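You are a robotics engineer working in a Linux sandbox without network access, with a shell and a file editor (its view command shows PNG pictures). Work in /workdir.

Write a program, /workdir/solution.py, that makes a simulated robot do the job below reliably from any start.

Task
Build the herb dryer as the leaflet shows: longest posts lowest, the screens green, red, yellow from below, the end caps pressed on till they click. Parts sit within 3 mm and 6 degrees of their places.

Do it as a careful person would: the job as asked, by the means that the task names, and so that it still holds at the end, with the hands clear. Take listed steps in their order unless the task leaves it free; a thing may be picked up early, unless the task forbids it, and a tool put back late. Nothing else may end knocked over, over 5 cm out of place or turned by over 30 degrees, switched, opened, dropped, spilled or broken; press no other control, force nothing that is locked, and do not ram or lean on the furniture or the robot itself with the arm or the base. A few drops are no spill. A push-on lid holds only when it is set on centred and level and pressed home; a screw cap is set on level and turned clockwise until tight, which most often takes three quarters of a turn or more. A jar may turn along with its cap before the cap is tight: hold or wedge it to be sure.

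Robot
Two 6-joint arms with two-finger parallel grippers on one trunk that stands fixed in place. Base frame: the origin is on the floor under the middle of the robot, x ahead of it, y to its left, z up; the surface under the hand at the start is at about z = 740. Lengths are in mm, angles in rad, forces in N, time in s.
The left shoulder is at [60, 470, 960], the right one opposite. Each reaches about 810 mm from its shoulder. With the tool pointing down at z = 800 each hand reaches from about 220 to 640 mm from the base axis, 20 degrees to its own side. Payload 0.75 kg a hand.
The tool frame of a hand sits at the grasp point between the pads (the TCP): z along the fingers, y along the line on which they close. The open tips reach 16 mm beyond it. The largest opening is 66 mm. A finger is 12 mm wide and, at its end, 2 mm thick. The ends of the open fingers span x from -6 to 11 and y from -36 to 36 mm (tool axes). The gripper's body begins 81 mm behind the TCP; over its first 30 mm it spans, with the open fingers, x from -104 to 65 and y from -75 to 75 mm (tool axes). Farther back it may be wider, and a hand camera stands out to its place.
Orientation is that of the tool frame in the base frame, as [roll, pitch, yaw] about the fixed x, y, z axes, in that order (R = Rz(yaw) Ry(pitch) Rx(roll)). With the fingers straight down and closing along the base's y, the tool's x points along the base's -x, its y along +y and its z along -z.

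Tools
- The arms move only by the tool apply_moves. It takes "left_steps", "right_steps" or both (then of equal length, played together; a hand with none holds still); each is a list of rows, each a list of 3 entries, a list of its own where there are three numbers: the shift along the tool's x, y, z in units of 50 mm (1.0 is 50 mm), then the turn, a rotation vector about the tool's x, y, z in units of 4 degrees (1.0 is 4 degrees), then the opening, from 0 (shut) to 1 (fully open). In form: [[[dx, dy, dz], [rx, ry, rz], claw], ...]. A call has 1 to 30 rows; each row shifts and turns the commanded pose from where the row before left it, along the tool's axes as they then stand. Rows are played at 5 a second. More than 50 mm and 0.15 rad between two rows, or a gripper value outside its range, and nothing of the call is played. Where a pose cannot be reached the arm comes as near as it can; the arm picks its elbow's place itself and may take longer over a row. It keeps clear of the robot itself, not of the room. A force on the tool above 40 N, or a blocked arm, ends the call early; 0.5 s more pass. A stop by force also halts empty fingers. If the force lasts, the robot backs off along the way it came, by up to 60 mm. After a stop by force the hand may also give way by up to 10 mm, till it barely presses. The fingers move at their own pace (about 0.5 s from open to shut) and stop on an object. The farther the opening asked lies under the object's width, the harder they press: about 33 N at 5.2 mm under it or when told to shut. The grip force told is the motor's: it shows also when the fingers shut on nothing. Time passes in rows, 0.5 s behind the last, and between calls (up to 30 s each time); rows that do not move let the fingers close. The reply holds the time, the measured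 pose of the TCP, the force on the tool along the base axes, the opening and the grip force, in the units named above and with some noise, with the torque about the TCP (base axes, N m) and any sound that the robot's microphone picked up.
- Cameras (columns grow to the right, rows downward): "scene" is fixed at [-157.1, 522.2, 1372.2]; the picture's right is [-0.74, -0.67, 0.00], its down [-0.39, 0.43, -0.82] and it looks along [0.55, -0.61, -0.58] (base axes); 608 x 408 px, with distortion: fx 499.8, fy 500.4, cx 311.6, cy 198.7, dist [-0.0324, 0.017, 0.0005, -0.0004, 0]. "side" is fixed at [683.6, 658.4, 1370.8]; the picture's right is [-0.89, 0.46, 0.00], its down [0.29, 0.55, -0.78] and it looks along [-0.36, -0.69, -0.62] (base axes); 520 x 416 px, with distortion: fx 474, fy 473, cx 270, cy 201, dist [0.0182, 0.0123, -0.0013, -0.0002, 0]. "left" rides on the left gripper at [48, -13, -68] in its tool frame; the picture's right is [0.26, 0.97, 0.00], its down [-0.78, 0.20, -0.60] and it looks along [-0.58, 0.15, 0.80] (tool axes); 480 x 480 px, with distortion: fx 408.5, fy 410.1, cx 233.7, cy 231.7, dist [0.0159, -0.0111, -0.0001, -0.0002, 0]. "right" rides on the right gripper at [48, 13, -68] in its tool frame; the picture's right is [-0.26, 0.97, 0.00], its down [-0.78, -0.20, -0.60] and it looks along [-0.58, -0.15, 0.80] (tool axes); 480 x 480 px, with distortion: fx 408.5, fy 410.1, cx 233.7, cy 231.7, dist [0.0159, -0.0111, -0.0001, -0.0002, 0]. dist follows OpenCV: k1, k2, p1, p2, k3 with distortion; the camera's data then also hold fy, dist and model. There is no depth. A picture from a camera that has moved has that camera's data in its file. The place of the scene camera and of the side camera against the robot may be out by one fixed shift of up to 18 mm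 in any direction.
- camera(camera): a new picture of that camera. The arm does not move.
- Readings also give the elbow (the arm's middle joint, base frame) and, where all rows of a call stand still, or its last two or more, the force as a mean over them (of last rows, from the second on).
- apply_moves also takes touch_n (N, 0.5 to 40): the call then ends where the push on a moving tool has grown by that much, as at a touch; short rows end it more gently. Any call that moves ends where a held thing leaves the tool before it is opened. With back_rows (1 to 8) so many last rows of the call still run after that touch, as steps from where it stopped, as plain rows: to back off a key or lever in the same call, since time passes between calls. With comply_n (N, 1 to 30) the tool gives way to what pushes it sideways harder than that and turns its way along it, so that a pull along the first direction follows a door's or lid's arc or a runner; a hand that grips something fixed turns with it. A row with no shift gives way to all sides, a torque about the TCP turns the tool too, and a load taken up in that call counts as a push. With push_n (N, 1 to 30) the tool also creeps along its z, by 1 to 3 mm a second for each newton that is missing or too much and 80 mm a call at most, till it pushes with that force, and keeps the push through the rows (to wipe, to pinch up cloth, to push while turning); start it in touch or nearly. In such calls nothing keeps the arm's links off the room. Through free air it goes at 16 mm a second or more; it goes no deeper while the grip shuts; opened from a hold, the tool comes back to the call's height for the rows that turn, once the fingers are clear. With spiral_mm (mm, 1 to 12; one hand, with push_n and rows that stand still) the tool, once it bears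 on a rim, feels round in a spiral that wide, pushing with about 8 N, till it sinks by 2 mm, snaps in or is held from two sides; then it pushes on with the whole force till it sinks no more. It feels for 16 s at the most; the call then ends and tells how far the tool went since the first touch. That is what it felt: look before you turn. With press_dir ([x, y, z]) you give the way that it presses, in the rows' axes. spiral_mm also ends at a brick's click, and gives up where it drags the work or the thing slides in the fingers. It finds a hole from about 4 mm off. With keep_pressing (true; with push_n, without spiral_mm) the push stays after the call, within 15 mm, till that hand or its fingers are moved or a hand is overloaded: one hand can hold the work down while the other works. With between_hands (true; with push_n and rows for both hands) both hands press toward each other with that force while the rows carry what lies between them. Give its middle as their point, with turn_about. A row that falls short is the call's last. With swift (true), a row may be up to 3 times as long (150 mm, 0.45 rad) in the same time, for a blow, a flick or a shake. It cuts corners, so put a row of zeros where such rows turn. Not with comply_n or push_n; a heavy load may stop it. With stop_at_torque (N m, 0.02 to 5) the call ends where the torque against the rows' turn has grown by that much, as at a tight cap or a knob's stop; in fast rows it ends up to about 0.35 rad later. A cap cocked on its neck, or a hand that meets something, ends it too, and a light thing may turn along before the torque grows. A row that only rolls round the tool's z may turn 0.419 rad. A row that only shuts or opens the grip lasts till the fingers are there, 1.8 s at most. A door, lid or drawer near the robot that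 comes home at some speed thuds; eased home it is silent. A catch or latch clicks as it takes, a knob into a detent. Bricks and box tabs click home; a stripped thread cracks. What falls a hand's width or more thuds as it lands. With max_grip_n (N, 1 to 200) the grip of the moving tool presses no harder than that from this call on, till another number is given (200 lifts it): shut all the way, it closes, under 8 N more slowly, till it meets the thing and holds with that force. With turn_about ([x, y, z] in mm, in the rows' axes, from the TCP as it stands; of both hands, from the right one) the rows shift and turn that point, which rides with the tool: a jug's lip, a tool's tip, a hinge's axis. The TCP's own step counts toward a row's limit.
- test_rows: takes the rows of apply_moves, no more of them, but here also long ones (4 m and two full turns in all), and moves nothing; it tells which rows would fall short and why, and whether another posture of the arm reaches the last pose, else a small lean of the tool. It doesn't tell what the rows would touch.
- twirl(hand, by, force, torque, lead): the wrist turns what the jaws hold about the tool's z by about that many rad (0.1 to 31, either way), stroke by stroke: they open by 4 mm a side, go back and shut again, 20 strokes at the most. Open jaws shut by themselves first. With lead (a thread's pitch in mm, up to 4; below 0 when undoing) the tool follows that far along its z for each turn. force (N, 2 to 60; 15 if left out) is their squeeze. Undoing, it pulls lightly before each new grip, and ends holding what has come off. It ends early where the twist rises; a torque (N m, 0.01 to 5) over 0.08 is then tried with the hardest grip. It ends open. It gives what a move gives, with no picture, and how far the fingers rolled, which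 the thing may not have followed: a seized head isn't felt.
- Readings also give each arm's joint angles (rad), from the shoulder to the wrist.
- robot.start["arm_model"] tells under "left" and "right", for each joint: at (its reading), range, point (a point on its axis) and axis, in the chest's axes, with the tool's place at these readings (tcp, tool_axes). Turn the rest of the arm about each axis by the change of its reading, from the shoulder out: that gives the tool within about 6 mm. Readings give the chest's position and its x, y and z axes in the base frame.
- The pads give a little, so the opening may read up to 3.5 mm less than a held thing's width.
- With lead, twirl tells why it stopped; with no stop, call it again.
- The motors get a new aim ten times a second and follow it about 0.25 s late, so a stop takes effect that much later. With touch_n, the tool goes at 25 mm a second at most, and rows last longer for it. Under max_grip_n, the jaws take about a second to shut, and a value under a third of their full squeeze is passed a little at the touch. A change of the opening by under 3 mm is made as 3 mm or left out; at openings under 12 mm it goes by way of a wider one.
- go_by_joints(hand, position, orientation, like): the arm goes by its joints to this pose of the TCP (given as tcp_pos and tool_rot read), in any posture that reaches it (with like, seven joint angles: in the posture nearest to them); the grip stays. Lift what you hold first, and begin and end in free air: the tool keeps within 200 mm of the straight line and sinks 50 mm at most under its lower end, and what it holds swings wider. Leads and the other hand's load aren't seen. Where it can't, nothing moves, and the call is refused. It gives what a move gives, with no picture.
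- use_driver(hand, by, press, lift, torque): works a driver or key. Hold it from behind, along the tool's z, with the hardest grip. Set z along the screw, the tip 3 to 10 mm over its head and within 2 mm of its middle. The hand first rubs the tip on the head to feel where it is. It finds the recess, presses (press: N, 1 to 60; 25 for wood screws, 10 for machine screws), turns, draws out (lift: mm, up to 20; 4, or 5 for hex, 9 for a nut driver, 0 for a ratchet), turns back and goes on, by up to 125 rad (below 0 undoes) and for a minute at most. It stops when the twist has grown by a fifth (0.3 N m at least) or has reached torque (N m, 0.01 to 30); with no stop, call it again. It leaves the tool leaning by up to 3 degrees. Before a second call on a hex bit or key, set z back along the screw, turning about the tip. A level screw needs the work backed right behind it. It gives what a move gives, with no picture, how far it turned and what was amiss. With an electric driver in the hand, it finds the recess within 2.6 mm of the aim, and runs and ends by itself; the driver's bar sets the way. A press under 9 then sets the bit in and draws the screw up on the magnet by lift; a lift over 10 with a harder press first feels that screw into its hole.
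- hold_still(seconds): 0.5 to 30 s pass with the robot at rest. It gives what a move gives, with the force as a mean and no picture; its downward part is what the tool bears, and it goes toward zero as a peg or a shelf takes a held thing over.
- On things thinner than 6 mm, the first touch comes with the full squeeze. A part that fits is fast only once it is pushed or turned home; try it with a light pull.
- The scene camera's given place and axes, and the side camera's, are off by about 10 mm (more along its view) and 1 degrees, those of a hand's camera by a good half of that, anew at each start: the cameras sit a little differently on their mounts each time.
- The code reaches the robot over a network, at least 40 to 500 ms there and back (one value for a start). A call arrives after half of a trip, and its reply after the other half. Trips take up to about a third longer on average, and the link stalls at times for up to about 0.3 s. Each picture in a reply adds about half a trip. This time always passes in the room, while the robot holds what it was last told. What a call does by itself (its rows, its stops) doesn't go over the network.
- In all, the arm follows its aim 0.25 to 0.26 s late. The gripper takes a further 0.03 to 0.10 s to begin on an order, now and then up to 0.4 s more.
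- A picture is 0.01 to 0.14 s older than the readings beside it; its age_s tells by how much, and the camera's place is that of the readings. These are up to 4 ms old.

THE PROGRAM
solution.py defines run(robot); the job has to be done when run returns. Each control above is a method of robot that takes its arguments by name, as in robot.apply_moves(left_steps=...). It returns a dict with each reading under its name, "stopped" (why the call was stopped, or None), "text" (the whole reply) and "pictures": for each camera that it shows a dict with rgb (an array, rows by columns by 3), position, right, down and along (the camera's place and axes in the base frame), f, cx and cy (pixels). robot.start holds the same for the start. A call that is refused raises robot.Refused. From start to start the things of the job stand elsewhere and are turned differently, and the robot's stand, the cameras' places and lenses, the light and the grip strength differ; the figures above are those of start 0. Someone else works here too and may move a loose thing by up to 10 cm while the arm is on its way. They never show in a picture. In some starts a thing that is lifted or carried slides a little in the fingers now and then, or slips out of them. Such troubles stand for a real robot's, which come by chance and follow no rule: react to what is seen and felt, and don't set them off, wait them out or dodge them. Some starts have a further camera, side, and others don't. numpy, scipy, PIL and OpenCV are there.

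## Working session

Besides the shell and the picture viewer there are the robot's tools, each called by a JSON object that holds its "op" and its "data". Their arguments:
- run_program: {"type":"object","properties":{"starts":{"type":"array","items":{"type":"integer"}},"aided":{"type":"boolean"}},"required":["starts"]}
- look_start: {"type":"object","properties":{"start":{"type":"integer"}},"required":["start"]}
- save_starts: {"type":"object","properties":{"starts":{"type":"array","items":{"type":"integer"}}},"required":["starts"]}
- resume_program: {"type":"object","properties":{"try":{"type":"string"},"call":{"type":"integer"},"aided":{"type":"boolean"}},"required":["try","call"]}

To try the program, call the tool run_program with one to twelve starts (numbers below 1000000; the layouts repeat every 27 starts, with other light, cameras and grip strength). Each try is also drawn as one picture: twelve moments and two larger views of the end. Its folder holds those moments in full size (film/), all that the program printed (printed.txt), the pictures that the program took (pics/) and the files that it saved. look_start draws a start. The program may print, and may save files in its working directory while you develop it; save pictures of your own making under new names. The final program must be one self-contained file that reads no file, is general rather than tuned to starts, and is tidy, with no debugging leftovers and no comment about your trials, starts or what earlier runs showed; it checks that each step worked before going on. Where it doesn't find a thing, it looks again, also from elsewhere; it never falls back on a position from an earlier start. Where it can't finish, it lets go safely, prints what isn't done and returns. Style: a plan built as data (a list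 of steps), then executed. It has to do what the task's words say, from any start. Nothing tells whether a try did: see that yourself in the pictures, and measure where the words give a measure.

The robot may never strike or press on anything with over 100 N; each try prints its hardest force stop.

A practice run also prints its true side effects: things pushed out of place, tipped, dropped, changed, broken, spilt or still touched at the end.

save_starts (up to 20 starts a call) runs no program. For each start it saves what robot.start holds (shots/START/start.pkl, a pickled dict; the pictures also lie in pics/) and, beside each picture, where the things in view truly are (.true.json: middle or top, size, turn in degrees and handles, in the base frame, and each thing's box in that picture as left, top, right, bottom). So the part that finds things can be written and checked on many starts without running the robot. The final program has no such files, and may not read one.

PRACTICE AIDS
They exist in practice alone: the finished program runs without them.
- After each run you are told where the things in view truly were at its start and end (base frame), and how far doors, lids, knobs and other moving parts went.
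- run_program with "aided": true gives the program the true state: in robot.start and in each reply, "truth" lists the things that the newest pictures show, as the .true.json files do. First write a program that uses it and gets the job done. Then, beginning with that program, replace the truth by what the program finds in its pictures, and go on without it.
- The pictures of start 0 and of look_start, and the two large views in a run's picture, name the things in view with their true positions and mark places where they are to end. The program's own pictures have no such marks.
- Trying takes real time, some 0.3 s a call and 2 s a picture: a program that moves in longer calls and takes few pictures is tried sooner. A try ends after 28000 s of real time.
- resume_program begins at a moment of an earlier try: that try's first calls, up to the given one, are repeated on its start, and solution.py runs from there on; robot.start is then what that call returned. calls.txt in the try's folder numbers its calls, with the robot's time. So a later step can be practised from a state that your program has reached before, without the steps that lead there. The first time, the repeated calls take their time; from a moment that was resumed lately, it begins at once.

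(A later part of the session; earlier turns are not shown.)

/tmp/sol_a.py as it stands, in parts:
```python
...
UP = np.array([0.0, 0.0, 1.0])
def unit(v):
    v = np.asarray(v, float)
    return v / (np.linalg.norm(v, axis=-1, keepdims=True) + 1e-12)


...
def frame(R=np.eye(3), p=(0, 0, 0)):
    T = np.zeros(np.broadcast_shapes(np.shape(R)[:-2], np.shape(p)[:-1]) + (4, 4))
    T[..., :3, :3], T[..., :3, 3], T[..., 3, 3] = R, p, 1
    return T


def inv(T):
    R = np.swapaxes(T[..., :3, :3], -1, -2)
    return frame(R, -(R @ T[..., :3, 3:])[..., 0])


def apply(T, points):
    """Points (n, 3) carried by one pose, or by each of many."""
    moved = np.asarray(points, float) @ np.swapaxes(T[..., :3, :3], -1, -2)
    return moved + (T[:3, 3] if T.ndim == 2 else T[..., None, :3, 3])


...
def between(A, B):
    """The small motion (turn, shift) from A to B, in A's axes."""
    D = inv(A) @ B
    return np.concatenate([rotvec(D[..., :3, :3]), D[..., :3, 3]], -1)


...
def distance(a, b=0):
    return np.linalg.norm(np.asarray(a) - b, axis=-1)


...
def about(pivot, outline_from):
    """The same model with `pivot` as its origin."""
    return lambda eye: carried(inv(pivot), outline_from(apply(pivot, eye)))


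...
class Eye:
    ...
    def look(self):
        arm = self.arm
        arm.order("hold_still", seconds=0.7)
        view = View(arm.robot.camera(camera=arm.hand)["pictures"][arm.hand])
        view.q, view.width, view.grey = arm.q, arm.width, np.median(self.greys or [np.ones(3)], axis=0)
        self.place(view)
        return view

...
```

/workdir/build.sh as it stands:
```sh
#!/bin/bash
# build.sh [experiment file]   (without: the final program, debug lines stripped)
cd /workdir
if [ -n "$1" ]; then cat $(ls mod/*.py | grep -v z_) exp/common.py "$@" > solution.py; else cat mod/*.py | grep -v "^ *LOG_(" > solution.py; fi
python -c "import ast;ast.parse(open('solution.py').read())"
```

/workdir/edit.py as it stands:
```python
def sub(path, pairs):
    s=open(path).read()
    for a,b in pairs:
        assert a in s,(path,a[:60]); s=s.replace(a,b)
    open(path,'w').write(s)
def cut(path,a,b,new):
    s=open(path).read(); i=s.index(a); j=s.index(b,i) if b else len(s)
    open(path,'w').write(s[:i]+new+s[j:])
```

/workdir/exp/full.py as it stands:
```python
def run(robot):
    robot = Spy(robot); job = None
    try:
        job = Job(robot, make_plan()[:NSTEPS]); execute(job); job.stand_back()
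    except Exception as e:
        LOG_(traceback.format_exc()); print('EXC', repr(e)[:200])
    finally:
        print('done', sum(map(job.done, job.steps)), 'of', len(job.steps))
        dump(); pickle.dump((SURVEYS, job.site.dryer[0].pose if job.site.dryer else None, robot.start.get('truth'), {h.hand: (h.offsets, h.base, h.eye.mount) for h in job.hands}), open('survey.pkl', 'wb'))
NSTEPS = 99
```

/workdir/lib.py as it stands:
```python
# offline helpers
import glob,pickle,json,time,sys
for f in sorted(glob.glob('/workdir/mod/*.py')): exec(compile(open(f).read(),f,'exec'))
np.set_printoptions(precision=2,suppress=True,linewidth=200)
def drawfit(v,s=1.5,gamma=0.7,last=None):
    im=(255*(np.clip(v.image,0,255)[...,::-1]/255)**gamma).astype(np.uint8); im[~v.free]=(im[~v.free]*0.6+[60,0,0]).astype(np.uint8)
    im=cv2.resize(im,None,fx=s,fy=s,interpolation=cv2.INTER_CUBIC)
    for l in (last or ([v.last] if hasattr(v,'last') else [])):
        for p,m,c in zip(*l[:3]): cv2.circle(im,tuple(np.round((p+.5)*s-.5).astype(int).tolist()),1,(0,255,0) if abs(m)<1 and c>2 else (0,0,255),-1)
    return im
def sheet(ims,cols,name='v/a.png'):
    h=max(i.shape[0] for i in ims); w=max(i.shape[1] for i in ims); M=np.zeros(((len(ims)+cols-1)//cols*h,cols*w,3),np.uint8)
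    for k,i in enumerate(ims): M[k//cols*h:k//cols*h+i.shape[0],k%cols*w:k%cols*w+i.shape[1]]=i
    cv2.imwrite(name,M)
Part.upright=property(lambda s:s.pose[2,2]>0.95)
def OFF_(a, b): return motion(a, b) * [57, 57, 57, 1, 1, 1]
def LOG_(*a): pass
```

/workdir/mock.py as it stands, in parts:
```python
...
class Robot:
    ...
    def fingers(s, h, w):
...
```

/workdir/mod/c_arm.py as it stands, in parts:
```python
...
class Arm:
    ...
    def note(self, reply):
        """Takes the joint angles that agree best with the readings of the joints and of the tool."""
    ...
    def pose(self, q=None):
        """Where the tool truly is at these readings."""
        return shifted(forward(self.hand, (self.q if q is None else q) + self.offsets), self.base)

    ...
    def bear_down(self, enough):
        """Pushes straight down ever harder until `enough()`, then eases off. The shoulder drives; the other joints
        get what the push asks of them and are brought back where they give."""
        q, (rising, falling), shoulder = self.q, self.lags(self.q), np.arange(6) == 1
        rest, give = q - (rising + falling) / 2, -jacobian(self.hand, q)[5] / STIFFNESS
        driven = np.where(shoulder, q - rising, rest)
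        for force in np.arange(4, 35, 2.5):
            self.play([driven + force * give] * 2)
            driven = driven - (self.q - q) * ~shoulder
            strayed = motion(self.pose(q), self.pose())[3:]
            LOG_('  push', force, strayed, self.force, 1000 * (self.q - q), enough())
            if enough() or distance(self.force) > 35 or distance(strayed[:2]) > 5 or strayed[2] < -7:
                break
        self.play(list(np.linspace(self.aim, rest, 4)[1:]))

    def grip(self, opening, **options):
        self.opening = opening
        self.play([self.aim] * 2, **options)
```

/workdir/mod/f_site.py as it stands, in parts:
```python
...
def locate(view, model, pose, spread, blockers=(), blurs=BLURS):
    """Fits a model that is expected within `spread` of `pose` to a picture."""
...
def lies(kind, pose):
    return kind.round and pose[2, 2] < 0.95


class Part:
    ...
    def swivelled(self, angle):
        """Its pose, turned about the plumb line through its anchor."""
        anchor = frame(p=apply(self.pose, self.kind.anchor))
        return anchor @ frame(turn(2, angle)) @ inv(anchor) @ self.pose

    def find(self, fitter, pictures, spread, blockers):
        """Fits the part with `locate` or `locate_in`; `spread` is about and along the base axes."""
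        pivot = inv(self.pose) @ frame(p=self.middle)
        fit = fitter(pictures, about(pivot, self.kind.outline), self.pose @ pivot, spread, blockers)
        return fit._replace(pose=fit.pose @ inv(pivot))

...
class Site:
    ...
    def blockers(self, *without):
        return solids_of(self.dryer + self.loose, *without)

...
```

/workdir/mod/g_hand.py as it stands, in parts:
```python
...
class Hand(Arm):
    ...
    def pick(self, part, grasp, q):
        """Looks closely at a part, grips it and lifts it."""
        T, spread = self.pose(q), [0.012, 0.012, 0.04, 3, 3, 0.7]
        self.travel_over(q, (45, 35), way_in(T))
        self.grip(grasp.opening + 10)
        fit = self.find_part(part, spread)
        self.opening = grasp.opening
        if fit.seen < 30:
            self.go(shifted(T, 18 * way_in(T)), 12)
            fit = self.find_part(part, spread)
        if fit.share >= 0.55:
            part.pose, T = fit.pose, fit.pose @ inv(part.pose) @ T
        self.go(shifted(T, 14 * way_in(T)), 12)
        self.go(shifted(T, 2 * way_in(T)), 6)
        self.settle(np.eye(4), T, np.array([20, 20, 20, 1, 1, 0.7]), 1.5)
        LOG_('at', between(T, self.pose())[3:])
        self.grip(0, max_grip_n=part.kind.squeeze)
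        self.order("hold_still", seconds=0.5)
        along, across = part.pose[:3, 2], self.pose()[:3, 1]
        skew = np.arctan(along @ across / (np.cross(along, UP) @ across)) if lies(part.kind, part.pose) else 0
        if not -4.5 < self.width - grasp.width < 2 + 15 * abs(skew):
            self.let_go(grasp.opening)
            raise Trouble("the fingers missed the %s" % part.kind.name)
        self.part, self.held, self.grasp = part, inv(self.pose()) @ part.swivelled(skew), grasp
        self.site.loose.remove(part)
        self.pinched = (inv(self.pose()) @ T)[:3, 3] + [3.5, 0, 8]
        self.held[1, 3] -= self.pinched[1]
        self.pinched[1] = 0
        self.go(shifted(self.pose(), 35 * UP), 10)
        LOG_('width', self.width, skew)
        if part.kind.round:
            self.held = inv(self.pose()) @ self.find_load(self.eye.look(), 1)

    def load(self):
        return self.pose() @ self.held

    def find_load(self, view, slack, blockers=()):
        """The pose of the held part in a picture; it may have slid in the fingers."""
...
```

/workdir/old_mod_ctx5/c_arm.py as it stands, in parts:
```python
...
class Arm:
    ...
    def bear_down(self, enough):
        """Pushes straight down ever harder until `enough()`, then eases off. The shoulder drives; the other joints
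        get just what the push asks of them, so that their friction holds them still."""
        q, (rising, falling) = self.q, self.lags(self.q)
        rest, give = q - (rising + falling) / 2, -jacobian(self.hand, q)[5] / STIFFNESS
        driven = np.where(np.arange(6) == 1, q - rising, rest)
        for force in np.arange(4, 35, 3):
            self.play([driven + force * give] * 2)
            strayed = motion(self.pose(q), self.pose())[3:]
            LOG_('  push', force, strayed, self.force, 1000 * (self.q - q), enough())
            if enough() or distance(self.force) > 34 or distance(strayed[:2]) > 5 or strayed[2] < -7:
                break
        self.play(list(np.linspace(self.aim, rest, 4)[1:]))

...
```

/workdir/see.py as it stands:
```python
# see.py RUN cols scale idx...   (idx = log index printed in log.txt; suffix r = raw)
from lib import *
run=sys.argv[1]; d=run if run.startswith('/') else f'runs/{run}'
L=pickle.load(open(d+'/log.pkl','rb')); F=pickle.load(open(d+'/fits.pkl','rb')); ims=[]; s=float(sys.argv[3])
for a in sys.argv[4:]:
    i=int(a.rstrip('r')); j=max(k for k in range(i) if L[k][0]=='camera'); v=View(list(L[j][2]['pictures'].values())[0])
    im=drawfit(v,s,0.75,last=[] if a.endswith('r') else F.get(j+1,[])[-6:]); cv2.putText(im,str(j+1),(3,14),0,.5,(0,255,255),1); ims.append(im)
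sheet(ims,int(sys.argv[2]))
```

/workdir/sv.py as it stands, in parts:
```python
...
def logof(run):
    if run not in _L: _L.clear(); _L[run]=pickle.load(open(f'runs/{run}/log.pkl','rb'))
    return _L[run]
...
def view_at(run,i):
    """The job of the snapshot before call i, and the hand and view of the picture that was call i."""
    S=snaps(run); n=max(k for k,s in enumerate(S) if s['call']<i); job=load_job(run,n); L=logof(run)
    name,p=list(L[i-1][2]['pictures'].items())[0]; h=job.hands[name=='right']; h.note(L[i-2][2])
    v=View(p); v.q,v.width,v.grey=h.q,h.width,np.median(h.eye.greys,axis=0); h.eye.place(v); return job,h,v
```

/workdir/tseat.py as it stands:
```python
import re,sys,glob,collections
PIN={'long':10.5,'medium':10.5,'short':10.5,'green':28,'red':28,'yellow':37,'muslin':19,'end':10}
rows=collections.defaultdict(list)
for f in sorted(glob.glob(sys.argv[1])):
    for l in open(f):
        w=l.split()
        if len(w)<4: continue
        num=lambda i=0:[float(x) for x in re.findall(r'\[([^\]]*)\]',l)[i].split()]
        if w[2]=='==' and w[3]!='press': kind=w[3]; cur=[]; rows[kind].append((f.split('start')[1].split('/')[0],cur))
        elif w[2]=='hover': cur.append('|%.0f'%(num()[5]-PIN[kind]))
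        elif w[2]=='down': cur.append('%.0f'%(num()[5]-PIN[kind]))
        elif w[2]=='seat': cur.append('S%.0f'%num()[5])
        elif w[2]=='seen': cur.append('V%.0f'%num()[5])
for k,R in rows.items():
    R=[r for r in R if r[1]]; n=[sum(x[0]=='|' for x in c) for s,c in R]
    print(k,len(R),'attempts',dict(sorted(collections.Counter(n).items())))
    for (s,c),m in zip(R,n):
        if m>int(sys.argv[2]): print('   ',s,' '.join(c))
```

```bash
cd /workdir; for s in 77 78; do grep -B7 -A1 TROUBLE runs/019_start$s/log.txt | cut -c1-230; echo; done; OMP_NUM_THREADS=1 python tseat.py "runs/019*/log.txt" 1 | tail -22; for d in runs/019*; do echo $d $(grep -c "== press" $d/log.txt) $(grep -c touch $d/log.txt) $(grep -c snap $d/log.txt) $(grep "push" $d/log.txt | grep True | awk '{print $4}'); done
```

```text
 738 1197.8   push 6.50 [ 0.4 -0.5 -0.6] [ 5.4  2.9 15.2] [-1.2 -0.6  3.2  0.3 -3.9 -1.2] False
 739 1198.9   push 9.00 [-1.6 -1.7 -0.7] [-1.6 -1.5 12. ] [  2.3   0.1  -0.2 -10.9  11.7   1.6] False
 740 1200.0   push 11.50 [-0.5 -0.4 -0.6] [ 4.6  2.7 18. ] [-1.3 -0.2  1.8  3.   1.5 -0.1] False
 741 1201.1 !! apply_moves None ['heard: snap']
 741 1201.1   push 14.00 [-0.8 -1.9 -1.7] [-2.3 -1.1 14.8] [-1.5 -0.2  4.4 -2.7  4.  -0.5] True
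 743 1204.1 == end cap right cost 8.74 [ 379.5 -169.3  761.5] up [ 0. -0.  1.] to [462.  -71.3 961. ] [0. 0. 1.] tilt 20 [-0.1  0.  22.1] 38.90 [ 0.7  0.5  2.   0.4  0.4 -0.6] [ 0.7  0.6  1.   0.2  1.2 -0.5]
 748 1217.2 pick 0.12 53.22 [ 2.7 -1.5  0. ]
 748 1217.2 TROUBLE the end cap is not where it was seen
 791 1289.6 views 1 12

 344  617.4 relay 31.75
 344  617.4 == medium post left cost 31.75 [642.2  85.6 750.3] up [ 1. -0.  0.] to [ 304.6 -132.4  761.9] [-0.3 -1.   0. ] tilt 120 [-9.1  0.  21.7] 31.00 [-0.7  1.2  0.7  0.3  0.7  2.3] [-1.1  1.2  0.6 -0.4  1.  -2.2]
 350  635.3 pick 0.78 115.65 [1.  1.1 1.5]
 355  640.9 at [-0.5  0.6  0.5]
 358  645.3 width 19.00 0.00
 360  646.6 load 0.78 121.73 [ 0.1  4.3 -0.2 -0.6  0.1  0.4]
 366  661.6 load 0.82 142.09 [ 0.3  2.1 -0.1  0.6 -0.4 -0.5]
 366  661.6 TROUBLE out of reach
 373  671.6 load 0.82 137.48 [-0.4 -0.1 -0.1 -0.3  1.  -0.2]
--
 429  769.0 dryer 0.88 [ 0.   0.   0.   0.  -0.6  0.5]
 429  769.0   end 0.87 415.44 [ 0.1 -0.3 -0.2 -0.  -0.3  0.3]
 429  769.0   end 0.85 426.49 [ 0.2 -0.  -0.3  0.1 -1.1  0.2]
 429  769.0   end 0.87 446.84 [ 0.1  0.4  0.6  0.1 -0.3  0.2]
 429  769.0 relay 25.93
 429  769.0 == medium post right cost 20.18 [416.2  10.6 761.6] up [-0.3 -1.  -0. ] to [ 417.9 -210.9  846. ] [0. 0. 1.] tilt 70 [-12.9   0.   32. ] 38.00 [ 0.9  0.8  1.3 -0.   0.6 -0.3] [ 1.1  0.6  1.7 -1.1  1.5 -0.7]
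 434  788.5 pick 0.47 49.99 [  0.7 -11.5  -0.8]
 434  788.5 TROUBLE the medium post is not where it was seen
 477  858.4 views 4 12

long 24 attempts {1: 17, 2: 7}
    60 |2 -0 -1 |6 -2 -3 -7 S0 V-2
    71 |5 0 -3 -3 -3 |3 -0 -6 S1 V1
    75 |5 -1 -1 |4 -3 -7 S-1 V-0
    76 |6 1 -1 |4 -1 -6 S1 V2
    76 |5 2 0 |4 -3 -7 S1 V1
    77 |3 1 -1 |3 -1 -6 S1 V1
    77 |5 -0 -0 |4 -2 -8 S0 V1
green 6 attempts {1: 4, 2: 2}
    71 |4 2 -2 -2 |2 -2 -10 S1 V0
    76 |4 -0 -1 |2 -4 -5 S0 V0
medium 24 attempts {1: 23, 2: 1}
    75 |4 -1 -1 |5 -2 -7 S-1 V-0
red 6 attempts {1: 6}
short 24 attempts {1: 24}
yellow 6 attempts {1: 6}
muslin 6 attempts {1: 6}
end 24 attempts {1: 23, 2: 1}
    60 |2 -0 -1 |5 -3 -4 S0 V1
runs/019_start60 4 4 4 14.00 9.00 16.50 16.50
runs/019_start71 4 4 4 9.00 14.00 21.50 11.50
runs/019_start75 4 4 4 9.00 11.50 11.50 14.00
runs/019_start76 3 3 4 14.00 9.00 21.50
runs/019_start77 4 4 4 26.50 14.00 16.50 14.00
runs/019_start78 4 4 4 29.00 14.00 19.00 24.00
```

```bash
cd /workdir && awk '$1>=748 && $1<=812' runs/019_start77/log.txt | cut -c1-150 | head -30; grep "push\|touch\|== press" runs/019_start78/log.txt | head -14 | cut -c1-170; awk '$1>=366 && $1<=380' runs/019_start78/log.txt | cut -c1-170;  awk '$1>=429 && $1<=530' runs/019_start78/log.txt | grep "==\|pick\|gone\|+" | cut -c1-170; OMP_NUM_THREADS=1 python see.py 019_start78 2 1 434 434r; cp v/a.png v/b.png;  OMP_NUM_THREADS=1 python see.py 019_start77 2 1 748 748r; python -c "
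import cv2,numpy as np
cv2.imwrite('v/a.png',np.vstack([cv2.imread('v/b.png'),cv2.imread('v/a.png')]))"
```

```text
 748 1217.2 pick 0.12 53.22 [ 2.7 -1.5  0. ]
 748 1217.2 TROUBLE the end cap is not where it was seen
 791 1289.6 views 1 12
 804 1315.6 views 2 3
 804 1315.6 dryer 0.86 [ 0.  -0.  -0.   0.3 -0.1  0.5]
 804 1315.6   gone end cap 0.17 266.12 [ 379.5 -169.3  761.5]
 804 1315.6   - end cap 0.90 [ 426.7 -217.6  761.3] [-0.  0.  1.] 
 804 1315.6   + end cap
 804 1315.6   - end cap 0.88 [ 556.3 -210.9  970.6] [ 0. -0.  1.] old
 804 1315.6   - end cap 0.60 [ 380.8 -209.5  772.7] [-0. -0.  1.] old
 804 1315.6 == end cap right cost 9.19 [ 380.7 -221.   761.3] up [ 0. -0.  1.] to [462.  -71.3 961. ] [0. 0. 1.] tilt 10 [ 1.7  0.  22. ] 38.90 [ 0.6 
 809 1336.5 pick 1.00 48.66 [-0.3 -0.3  0.6]
 811 1339.9 at [-0.2  0.9 -1.4]
 780 1357.6 == press right 8.92 tilt 24 [0.7 0.6 1.  0.  1.2 0.1]
 788 1367.2 touch [ 0.2  0.7 -4.1] [3.9 2.8 5.7]
 789 1368.2   push 4.00 [-0.9 -0.5 -0.4] [-4.3 -4.2  6.5] [ 1.2 -3.2  6.2 -2.9 -1.2  0.6] False
 790 1369.4   push 6.50 [-2.1 -1.  -0.1] [-0.1  0.4  8.1] [ 2.1 -2.2  1.5 -2.9 10.4  2.7] False
 791 1370.4   push 9.00 [-0.5  0.  -0.7] [ 4.6  4.8 13.7] [ 0.3 -2.   5.8  0.8 -4.1 -0.1] False
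 792 1371.5   push 11.50 [-1.  -0.5 -0.9] [ 2.6  2.9 15.4] [ 0.2 -3.1  7.6  0.9 -2.1 -0.1] False
 793 1372.5   push 14.00 [-1.  -1.2 -0.9] [-1.4 -0.6 13.4] [ 0.4 -2.2  5.4 -2.6  2.8  0.8] False
 794 1373.5   push 16.50 [-1.7 -2.  -0.9] [-1.4 -0.9 12.9] [ 0.3 -2.6  4.6 -2.4  9.3  1. ] False
 795 1374.5   push 19.00 [-1.5 -1.9 -0.9] [-5.1 -3.9 13.2] [ 0.8 -1.4  2.3 -4.3 10.6  2.1] False
 796 1375.6   push 21.50 [-0.9 -1.7 -1. ] [-2.8 -2.2 14.4] [-0.3  0.5 -0.2 -2.2 10.4  0.5] False
 797 1376.6   push 24.00 [-0.4 -1.1 -1.2] [-6.8 -5.8 15.4] [ -2.5   2.2  -1.9   5.2   7.8 -10.2] False
 798 1377.6   push 26.50 [ 0.9 -1.  -1.3] [ 2.8  1.6 21.3] [-0.6  3.1 -1.9 -5.5  2.6 -0.9] False
 799 1378.7   push 29.00 [ 0.4 -0.2 -2.5] [ 1.   2.5 26.6] [-0.5  3.9  0.5 -0.5 -0.5 -1.9] True
 830 1426.3 == press right 7.23 tilt 6 [0.5 0.5 1.  0.1 1.5 0. ]
 366  661.6 load 0.82 142.09 [ 0.3  2.1 -0.1  0.6 -0.4 -0.5]
 366  661.6 TROUBLE out of reach
 373  671.6 load 0.82 137.48 [-0.4 -0.1 -0.1 -0.3  1.  -0.2]
 376  675.6   set [-0.2 -0.1 -0.3 -0.   0.   0.7] [-4.   3.4  1.4]
 377  676.5   set [ 0.6 -0.7 -0.1  0.6 -0.8  0.9] [-7.   6.3  4.9]
 429  769.0 == medium post right cost 20.18 [416.2  10.6 761.6] up [-0.3 -1.  -0. ] to [ 417.9 -210.9  846. ] [0. 0. 1.] tilt 70 [-12.9   0.   32. ] 38.00 [ 0.9  0.8  1.3
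 434  788.5 pick 0.47 49.99 [  0.7 -11.5  -0.8]
 490  884.0   gone medium post 0.42 476.43 [416.2  10.6 761.6]
 500  911.2   + medium post
 500  911.2 == medium post right cost 18.31 [430.9  37.3 761.1] up [-0.4 -0.9 -0. ] to [ 417.9 -210.9  846. ] [0. 0. 1.] tilt 70 [-12.9   0.   32. ] 38.00 [ 0.9  1.   1. 
 506  929.4 pick 0.94 83.04 [-1.5 -0.2  1.9]
```

View /workdir/v/a.png

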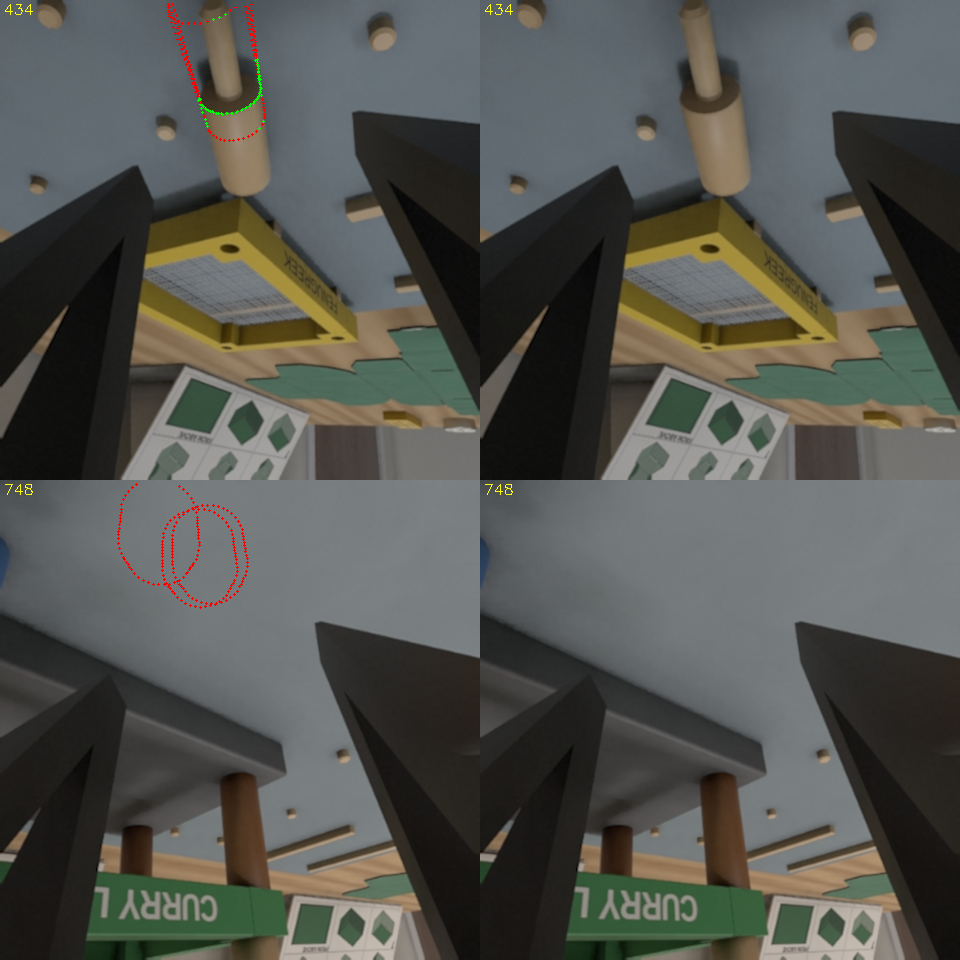

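```bash
cd /workdir && cat > t45.py <<'E'
from sv import *
run,name,i0,i1=sys.argv[1],sys.argv[2],int(sys.argv[3]),int(sys.argv[4]); near=np.array(sys.argv[5].split(','),float); L=logof(run); last=None
for i in range(i0,i1):
    c=[(t['centre'],t['tilt'],t['yaw']) for t in L[i][2].get('truth',[]) if t['name']==name and distance(t['centre'],near)<110]
    if c and c!=last: print(i+1,L[i][0],c); last=c
E
python t45.py 019_start78 "medium post" 366 440 416,10,762;  awk '$1>=377 && $1<=429' runs/019_start78/log.txt | cut -c1-150 | head -20; for d in runs/01[89]*; do echo $d; grep -A1 "^ *[0-9]* *[0-9.]* *set " $d/log.txt | grep -c set; done; grep -h "pick" runs/01[89]*/log.txt | awk '{gsub(/[\[\]]/," "); if ($6*$6+$7*$7>9) print}'
```

```text
371 apply_moves [([416.0, 13.0, 803.0], 88, 71.0)]
372 hold_still [([416.0, 12.0, 803.0], 88, 73.0)]
373 camera [([416.0, 12.0, 803.0], 88, 74.0)]
374 apply_moves [([415.0, 14.0, 774.0], 88, 82.0)]
375 apply_moves [([413.0, 15.0, 763.0], 89, 54.0)]
376 apply_moves [([414.0, 12.0, 762.0], 89, 109.0)]
377 apply_moves [([415.0, 11.0, 762.0], 91, -167.0)]
378 apply_moves [([414.0, 12.0, 762.0], 90, 162.0)]
431 apply_moves [([422.0, 26.0, 762.0], 90, 159.0)]
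432 apply_moves [([428.0, 38.0, 762.0], 90, 157.0)]
 377  676.5   set [ 0.6 -0.7 -0.1  0.6 -0.8  0.9] [-7.   6.3  4.9]
 419  749.9 views 2 12
 429  769.0 views 3 3
 429  769.0 dryer 0.88 [ 0.   0.   0.   0.  -0.6  0.5]
 429  769.0   end 0.87 415.44 [ 0.1 -0.3 -0.2 -0.  -0.3  0.3]
 429  769.0   end 0.85 426.49 [ 0.2 -0.  -0.3  0.1 -1.1  0.2]
 429  769.0   end 0.87 446.84 [ 0.1  0.4  0.6  0.1 -0.3  0.2]
 429  769.0 relay 25.93
 429  769.0 == medium post right cost 20.18 [416.2  10.6 761.6] up [-0.3 -1.  -0. ] to [ 417.9 -210.9  846. ] [0. 0. 1.] tilt 70 [-12.9   0.   32. ] 3
runs/018_start38
4
runs/018_start47
4
runs/019_start60
2
runs/019_start71
4
runs/019_start75
4
runs/019_start76
2
runs/019_start77
4
runs/019_start78
2
 383  818.7 pick 0.91 124.69   3.6 -2.6  1.7 
 618 1317.3 pick 0.84 123.03  -3.3  2.6  0.5 
 576  948.8 pick 0.93 24.52  -3.3 -7.6 -0.1 
 579  951.8 pick 0.89 83.79   -4.  -10.4   0.8 
 387  648.0 pick 0.97 116.06  2.2 8.6 1.8 
 430  740.3 pick 1.00 39.13   3.6 -0.5 -0.1 
 748 1217.2 pick 0.12 53.22   2.7 -1.5  0.  
 434  788.5 pick 0.47 49.99    0.7 -11.5  -0.8 
```

```bash
cd /workdir && python - <<'E'
import pickle,numpy as np
L=pickle.load(open('runs/019_start78/log.pkl','rb'))
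for i in range(427,434):
    n,k,r=L[i]
    if 'right_tcp_pos' in r: print(i+1,n,r['time'],np.round(r['right_tcp_pos']),np.round(r['left_tcp_pos']),r['right_contact_force'])
E
```

```text
428 hold_still 769.0 [ 373.  -38. 1068.] [ 327.  420. 1071.] [-6.2, -10.1, -5.8]
430 apply_moves 784.5 [406.  17. 867.] [ 327.  420. 1071.] [2.6, 2.9, 2.1]
431 apply_moves 785.7 [407.  19. 826.] [ 327.  420. 1071.] [0.8, 2.4, 2.6]
432 apply_moves 787.2 [407.  19. 824.] [ 327.  420. 1071.] [0.6, 1.3, 1.7]
433 hold_still 788.5 [406.  19. 824.] [ 327.  420. 1071.] [0.0, 1.4, 1.1]
```

```bash
cd /workdir && for d in runs/01[2-9]*; do [ -f $d/log.txt ] && { echo "$d: $(grep '!!' $d/log.txt | grep -v 'heard: snap' | cut -c13-110 | head -3 | tr '\n' '|') $(grep TROUBLE $d/log.txt | grep -i 'not where\|show in the hand\|turned in' | cut -c20-80 | tr '\n' '|')"; }; done 2>/dev/null | cut -c1-330; echo; grep -H " load " runs/01[689]*/log.txt | python -c "
import sys,re
for l in sys.stdin:
    v=[float(x) for g in re.findall(r'\[([^\]]*)\]',l) for x in g.split()]
    if len(v)==6 and (max(map(abs,v[:3]))>7 or max(map(abs,v[3:]))>4.5): print(l.strip()[5:130])" | head -40
```

```text
runs/012_start0: !! apply_moves stopped in row 7 (right hand): the force on the tool passed its limit at 40 N (the | 
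runs/012_start12:  
runs/012_start2:  
runs/012_start20:  
runs/012_start23:  
runs/012_start7: !! apply_moves stopped in row 5 (right hand): the held thing left the tool; the commanded pose is | 
runs/013_start0:   the end cap is not where it was seen|
runs/013_start12: !! go_by_joints None ['heard: thud, thud']|!! go_by_joints stopped (right hand): the held thing left the tool; the commanded pose is now the | 
runs/013_start17:   the medium post is not where it was seen| the end cap is not where it was seen| the end cap is not where it was seen| the end cap is not where it was seen|
runs/013_start23:  
runs/013_start3: !! apply_moves stopped in row 1 (right hand): the force on the tool passed its limit at 41 N (the | 
runs/013_start6: !! apply_moves stopped in row 4 (right hand): the held thing left the tool; the commanded pose is |!! apply_moves stopped in row 1 (left hand): the force on the tool passed its limit at 44 N (the r| 
runs/014_start30:  
runs/014_start32:  
runs/014_start36:  
runs/014_start38:  
runs/014_start40:  
runs/014_start41:  
runs/014_start42:  
runs/014_start43:  
runs/014_start46:  
runs/014_start47:  
runs/014_start48:  
runs/014_start49:  
runs/016_start29:  
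runs/016_start33:   the medium post is not where it was seen|
runs/016_start38:  
runs/016_start41:  
runs/016_start44: !! go_by_joints None ['heard: thud, thud']|!! go_by_joints None ['heard: thud']|  the short post is not where it was seen|
runs/016_start49:  
runs/016_start50:  
runs/016_start51:  
runs/017_start0:  
runs/017_start1:  
runs/018_start38:   the short post is not where it was seen|
runs/018_start47:  
runs/019_start60:  
runs/019_start71:  
runs/019_start75:  
runs/019_start76:  
runs/019_start77:   the end cap is not where it was seen|
runs/019_start78:   the medium post is not where it was seen|

016_start33/log.txt: 507  811.2 load 1 0.98 222.87 [-0.7 -0.2  0.3] [ 4.1 -0.6  5.1]
016_start38/log.txt: 656 1290.4 load 3 0.63 62.75 [-1.4 12.6 -2.3] [ 2.1 -0.4 -4.8]
016_start38/log.txt: 681 1336.4 load 3 0.63 88.99 [-0.5  8.6 -0.7] [-0.3  0.8  3.8]
016_start41/log.txt: 715 1080.2 load 1 0.91 202.31 [-0.1  2.4 -0.3] [7.8 1.6 3.8]
016_start41/log.txt: 792 1188.7 load 3 0.72 44.18 [-1.6 -7.1  0.5] [ 5.3  0.7 -5.7]
016_start50/log.txt: 602  864.2 load 1 0.91 282.43 [-0.  0.  0.] [1.4 0.8 7.1]
018_start47/log.txt: 558  911.9 load 3 0.62 59.04 [ 0.6 14.5 -0.2] [ 2.  -1.1 -5.4]
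019_start60/log.txt: 371  616.3 load 0.74 48.96 [ 0.4 15.7  1.2  1.4  0.9 -2.9]
019_start76/log.txt: 655 1098.4 load 0.87 271.29 [-0.2  1.2 -0.2  1.  -0.7  4.8]
```

```bash
cd /workdir && awk '$1>=352 && $1<=392' runs/019_start60/log.txt | cut -c1-200; python t45.py 019_start60 "medium post" 362 372 748,-304,760;  OMP_NUM_THREADS=1 python see.py 019_start60 2 1.2 371 371r
```

```text
 355  589.9   end 0.80 86.32 [ 0.3  0.4 -0.   0.1  0.2  0.4]
 355  589.9 relay 28.10
 355  589.9 == medium post right cost 28.10 [ 761.3 -300.5  751. ] up [1.  0.2 0. ] to [397.3  20.1 761.8] [0.1 1.  0. ] tilt 125 [-12.2   0.   10.7] 38.00 [ 0.2  1.1  0.8  0.1  0.6 -0. ] [ 0.9  0.8  
 362  606.1 pick 0.79 134.77 [-0.3  0.4 -0.2]
 366  610.5 at [ 0.9 -0.3  0.6]
 369  615.0 width 19.40 -0.00
 371  616.3 load 0.74 48.96 [ 0.4 15.7  1.2  1.4  0.9 -2.9]
 376  625.1 load 0.63 41.27 [-0.1  0.8  0.   1.4  0.4 -2.4]
 379  629.8   set [ 0.4  0.1 -0.2  0.6  0.6  2.1] [-2.1 -1.2  6.3]
 380  630.6   set [ 0.1 -0.2 -0.4  0.6  0.6  1.3] [3.  4.4 6.3]
 382  633.6 == medium post left cost 11.13 [401.5  55.6 761.8] up [0.1 1.  0. ] to [524.3 -58.1 846. ] [0. 0. 1.] tilt 50 [-5.4  0.  40.1] 38.00 [-0.7  0.7  1.7 -1.1  0.7 -1.3] [-0.9  0.8  1.1 -0.   0
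 387  648.0 pick 0.97 116.06 [2.2 8.6 1.8]
 391  652.4 at [-1.3 -0.1  0.4]
363 apply_moves [([748.0, -304.0, 750.0], 90, -82.0)]
367 apply_moves [([749.0, -304.0, 751.0], 90, -82.0)]
368 hold_still [([749.0, -304.0, 750.0], 90, -82.0)]
369 apply_moves [([749.0, -304.0, 783.0], 90, -82.0)]
370 hold_still [([748.0, -304.0, 783.0], 90, -82.0)]
```

View /workdir/v/a.png

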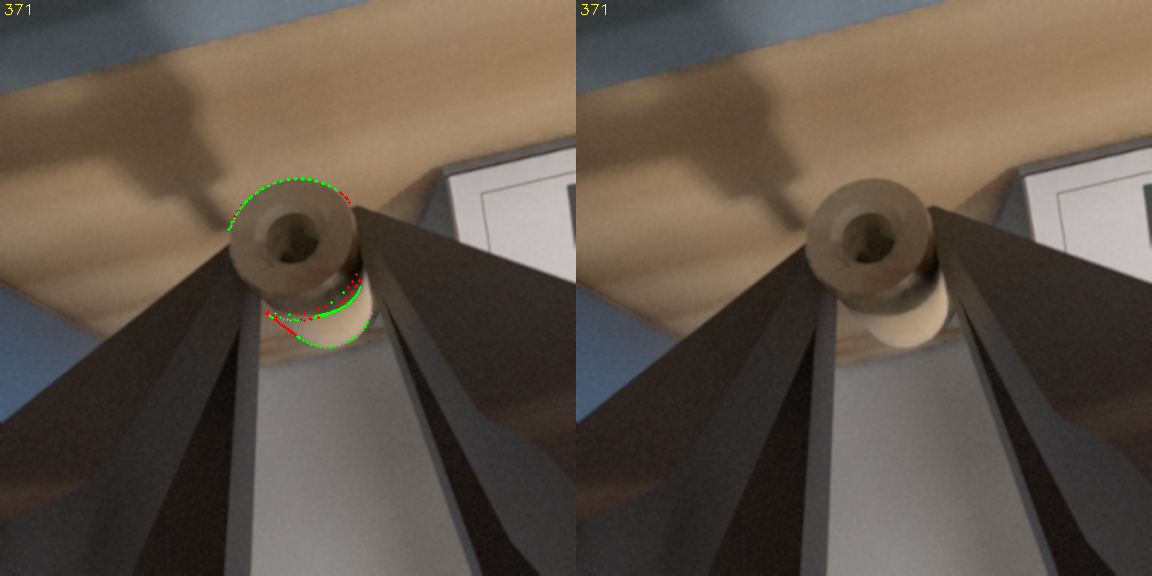

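```bash
cd /workdir && cat > t46.py <<'E'
from sv import *
import re,lib
for d in sorted(glob.glob('runs/01[89]*')):
    run=d[5:]; L=logof(run); prev=None; state=0
    for line in open(d+'/log.txt'):
        w=line.split()
        if len(w)>3 and w[2]=='==' and w[3]!='press':
            g=re.findall(r'\[([^\]]*)\]',line); prev=np.array(g[0].split(),float); lying=abs(float(g[1].split()[2]))<0.9; state=1; tilt=re.search(r'tilt (\d+)',line).group(1)
        elif len(w)>3 and w[2]=='pick' and state==1 and lying and float(w[3])>0.55:
            job,h,v=view_at(run,int(w[0])); part=min(job.site.loose,key=lambda p:distance(p.middle,prev))
            part.pose=part.find(locate,v,np.array([0.012,0.012,0.04,3,3,0.7]),job.site.blockers(part)).pose
        elif len(w)>3 and w[2]=='load' and state==1 and lying:
            state=0; i=int(w[0]); h.note(L[i-4][2]); grip=h.pose(); job,h,v=view_at(run,i)
            along, across = part.pose[:3, 2], grip[:3, 1]; skew=np.arctan(along @ across / (np.cross(along, UP) @ across)); h.held=inv(grip)@part.swivelled(skew)
            h.held[1,3]-=apply(h.held,part.kind.anchor)[1]
            pivot = frame(p=[3.5,0,8.]); model = about(inv(h.held) @ pivot, part.kind.outline); out=[]
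            sight=unit(h.held[:3,3]-h.eye.mount[:3,3]); 
            for s in (0.25,0.5,1):
                fit=locate(v, model, h.pose() @ pivot, np.array([0.03, 0.08, 0.03, 2.5, 0.7, 2.5])*s, (), (6, 4, 4, 2.5, 2.5, 1.5, 1.5))
                c=between(h.pose() @ pivot, fit.pose); out.append('%.2f %3.0f %5.1f'%(fit.share,fit.seen,np.degrees(c[1])))
            tr=[t['tilt'] for t in L[i-1][2]['truth'] if t['name']==part.kind.name and distance(t['centre'],h.pose()[:3,3])<60]
            print(run,i,part.kind.name,tilt,'cos %.2f'%(sight@h.held[:3,2]),' | '.join(out),tr,flush=True)
E
OMP_NUM_THREADS=1 python t46.py
```

```text
018_start38 366 medium post 115 cos -0.38 0.71 118   0.3 | 0.75 123   1.0 | 0.74 123   1.0 [86]
018_start38 390 medium post 50 cos -0.49 0.93 138   0.4 | 0.92 138   0.5 | 0.93 138   0.5 [90]
018_start38 602 short post 120 cos -0.18 0.83 106   0.1 | 0.96 102  -3.4 | 0.96 104  -3.8 [91]
018_start38 626 short post 50 cos -0.34 0.83 141   0.9 | 0.87 143   1.7 | 0.82 145   1.9 [90]
018_start47 502 short post 100 cos -0.55 0.96 114  -1.9 | 0.96 115  -2.0 | 0.96 115  -2.0 [79]
018_start47 528 short post 30 cos -1.00 0.77  38   0.7 | 0.80  37   0.8 | 0.85  37   1.1 [90]
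018_start47 558 short post 125 cos 0.84 0.88  84   0.6 | 0.85  87  -1.2 | 0.85  88  -1.3 [91]
018_start47 654 short post 50 cos -0.96 0.80  76   0.8 | 0.79  76   0.8 | 0.80  76   0.8 [90]
019_start60 371 medium post 125 cos 0.89 0.83  70   0.3 | 0.89  78  -1.0 | 0.66  64   4.5 [90]
019_start60 396 medium post 50 cos -0.46 0.90 132   0.4 | 0.91 132   0.5 | 0.91 132   0.5 [90]
019_start71 415 medium post 110 cos -0.30 0.89  91   0.1 | 0.88  91   0.1 | 0.88  91   0.2 [89]
019_start71 438 medium post 40 cos -0.99 0.72  57  -0.4 | 0.83  56  -1.0 | 0.84  57  -1.0 [90]
019_start75 461 medium post 120 cos -0.34 0.72 118  -1.1 | 0.71 118  -1.2 | 0.71 118  -1.2 [90]
019_start75 491 medium post 30 cos -1.00 0.57  39  -0.1 | 0.77  41   0.3 | 0.80  41   0.3 [90]
019_start75 643 short post 110 cos -0.37 0.73 117  -0.7 | 0.81 116  -1.6 | 0.82 118  -1.6 [89]
019_start75 668 short post 40 cos -0.98 0.81  74  -0.1 | 0.81  74  -0.1 | 0.81  74  -0.1 [89]
019_start76 406 medium post 130 cos 0.76 0.77 109   0.5 | 0.78 109   0.5 | 0.80 109   0.5 [91]
019_start76 430 medium post 60 cos -0.39 0.96 125  -0.2 | 0.96 125  -0.2 | 0.96 125  -0.2 [89]
019_start78 360 medium post 120 cos -0.36 0.81 124   2.4 | 0.78 122   2.6 | 0.78 122   2.7 [85]
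019_start78 513 medium post 70 cos -0.85 0.87  93   1.2 | 0.88  93   1.2 | 0.88  94   1.2 [90]
```

```bash
cd /workdir && python - <<'E'
from edit import *
sub('mod/g_hand.py', [
("self.find_load(self.eye.look(), 1)","self.find_load(self.eye.look(), 0.5 if lying else 1)"),
("""        along, across = part.pose[:3, 2], self.pose()[:3, 1]
""","""        lying, along, across = lies(part.kind, part.pose), part.pose[:3, 2], self.pose()[:3, 1]
"""),
("@ across)) if lies(part.kind, part.pose) else 0","@ across)) if lying else 0"),
('"""Looks closely at a part, grips it and lifts it."""','"""Looks closely at a part, grips it and lifts it. A lying part swivels into line with the closing fingers."""'),
])
sub('mod/c_arm.py',[("np.arange(4, 35, 2.5)","np.arange(4, 43, 2.5)"),("distance(self.force) > 35","distance(self.force) > 34")])
E
./build.sh exp/full.py
```

```text
(no output)
```

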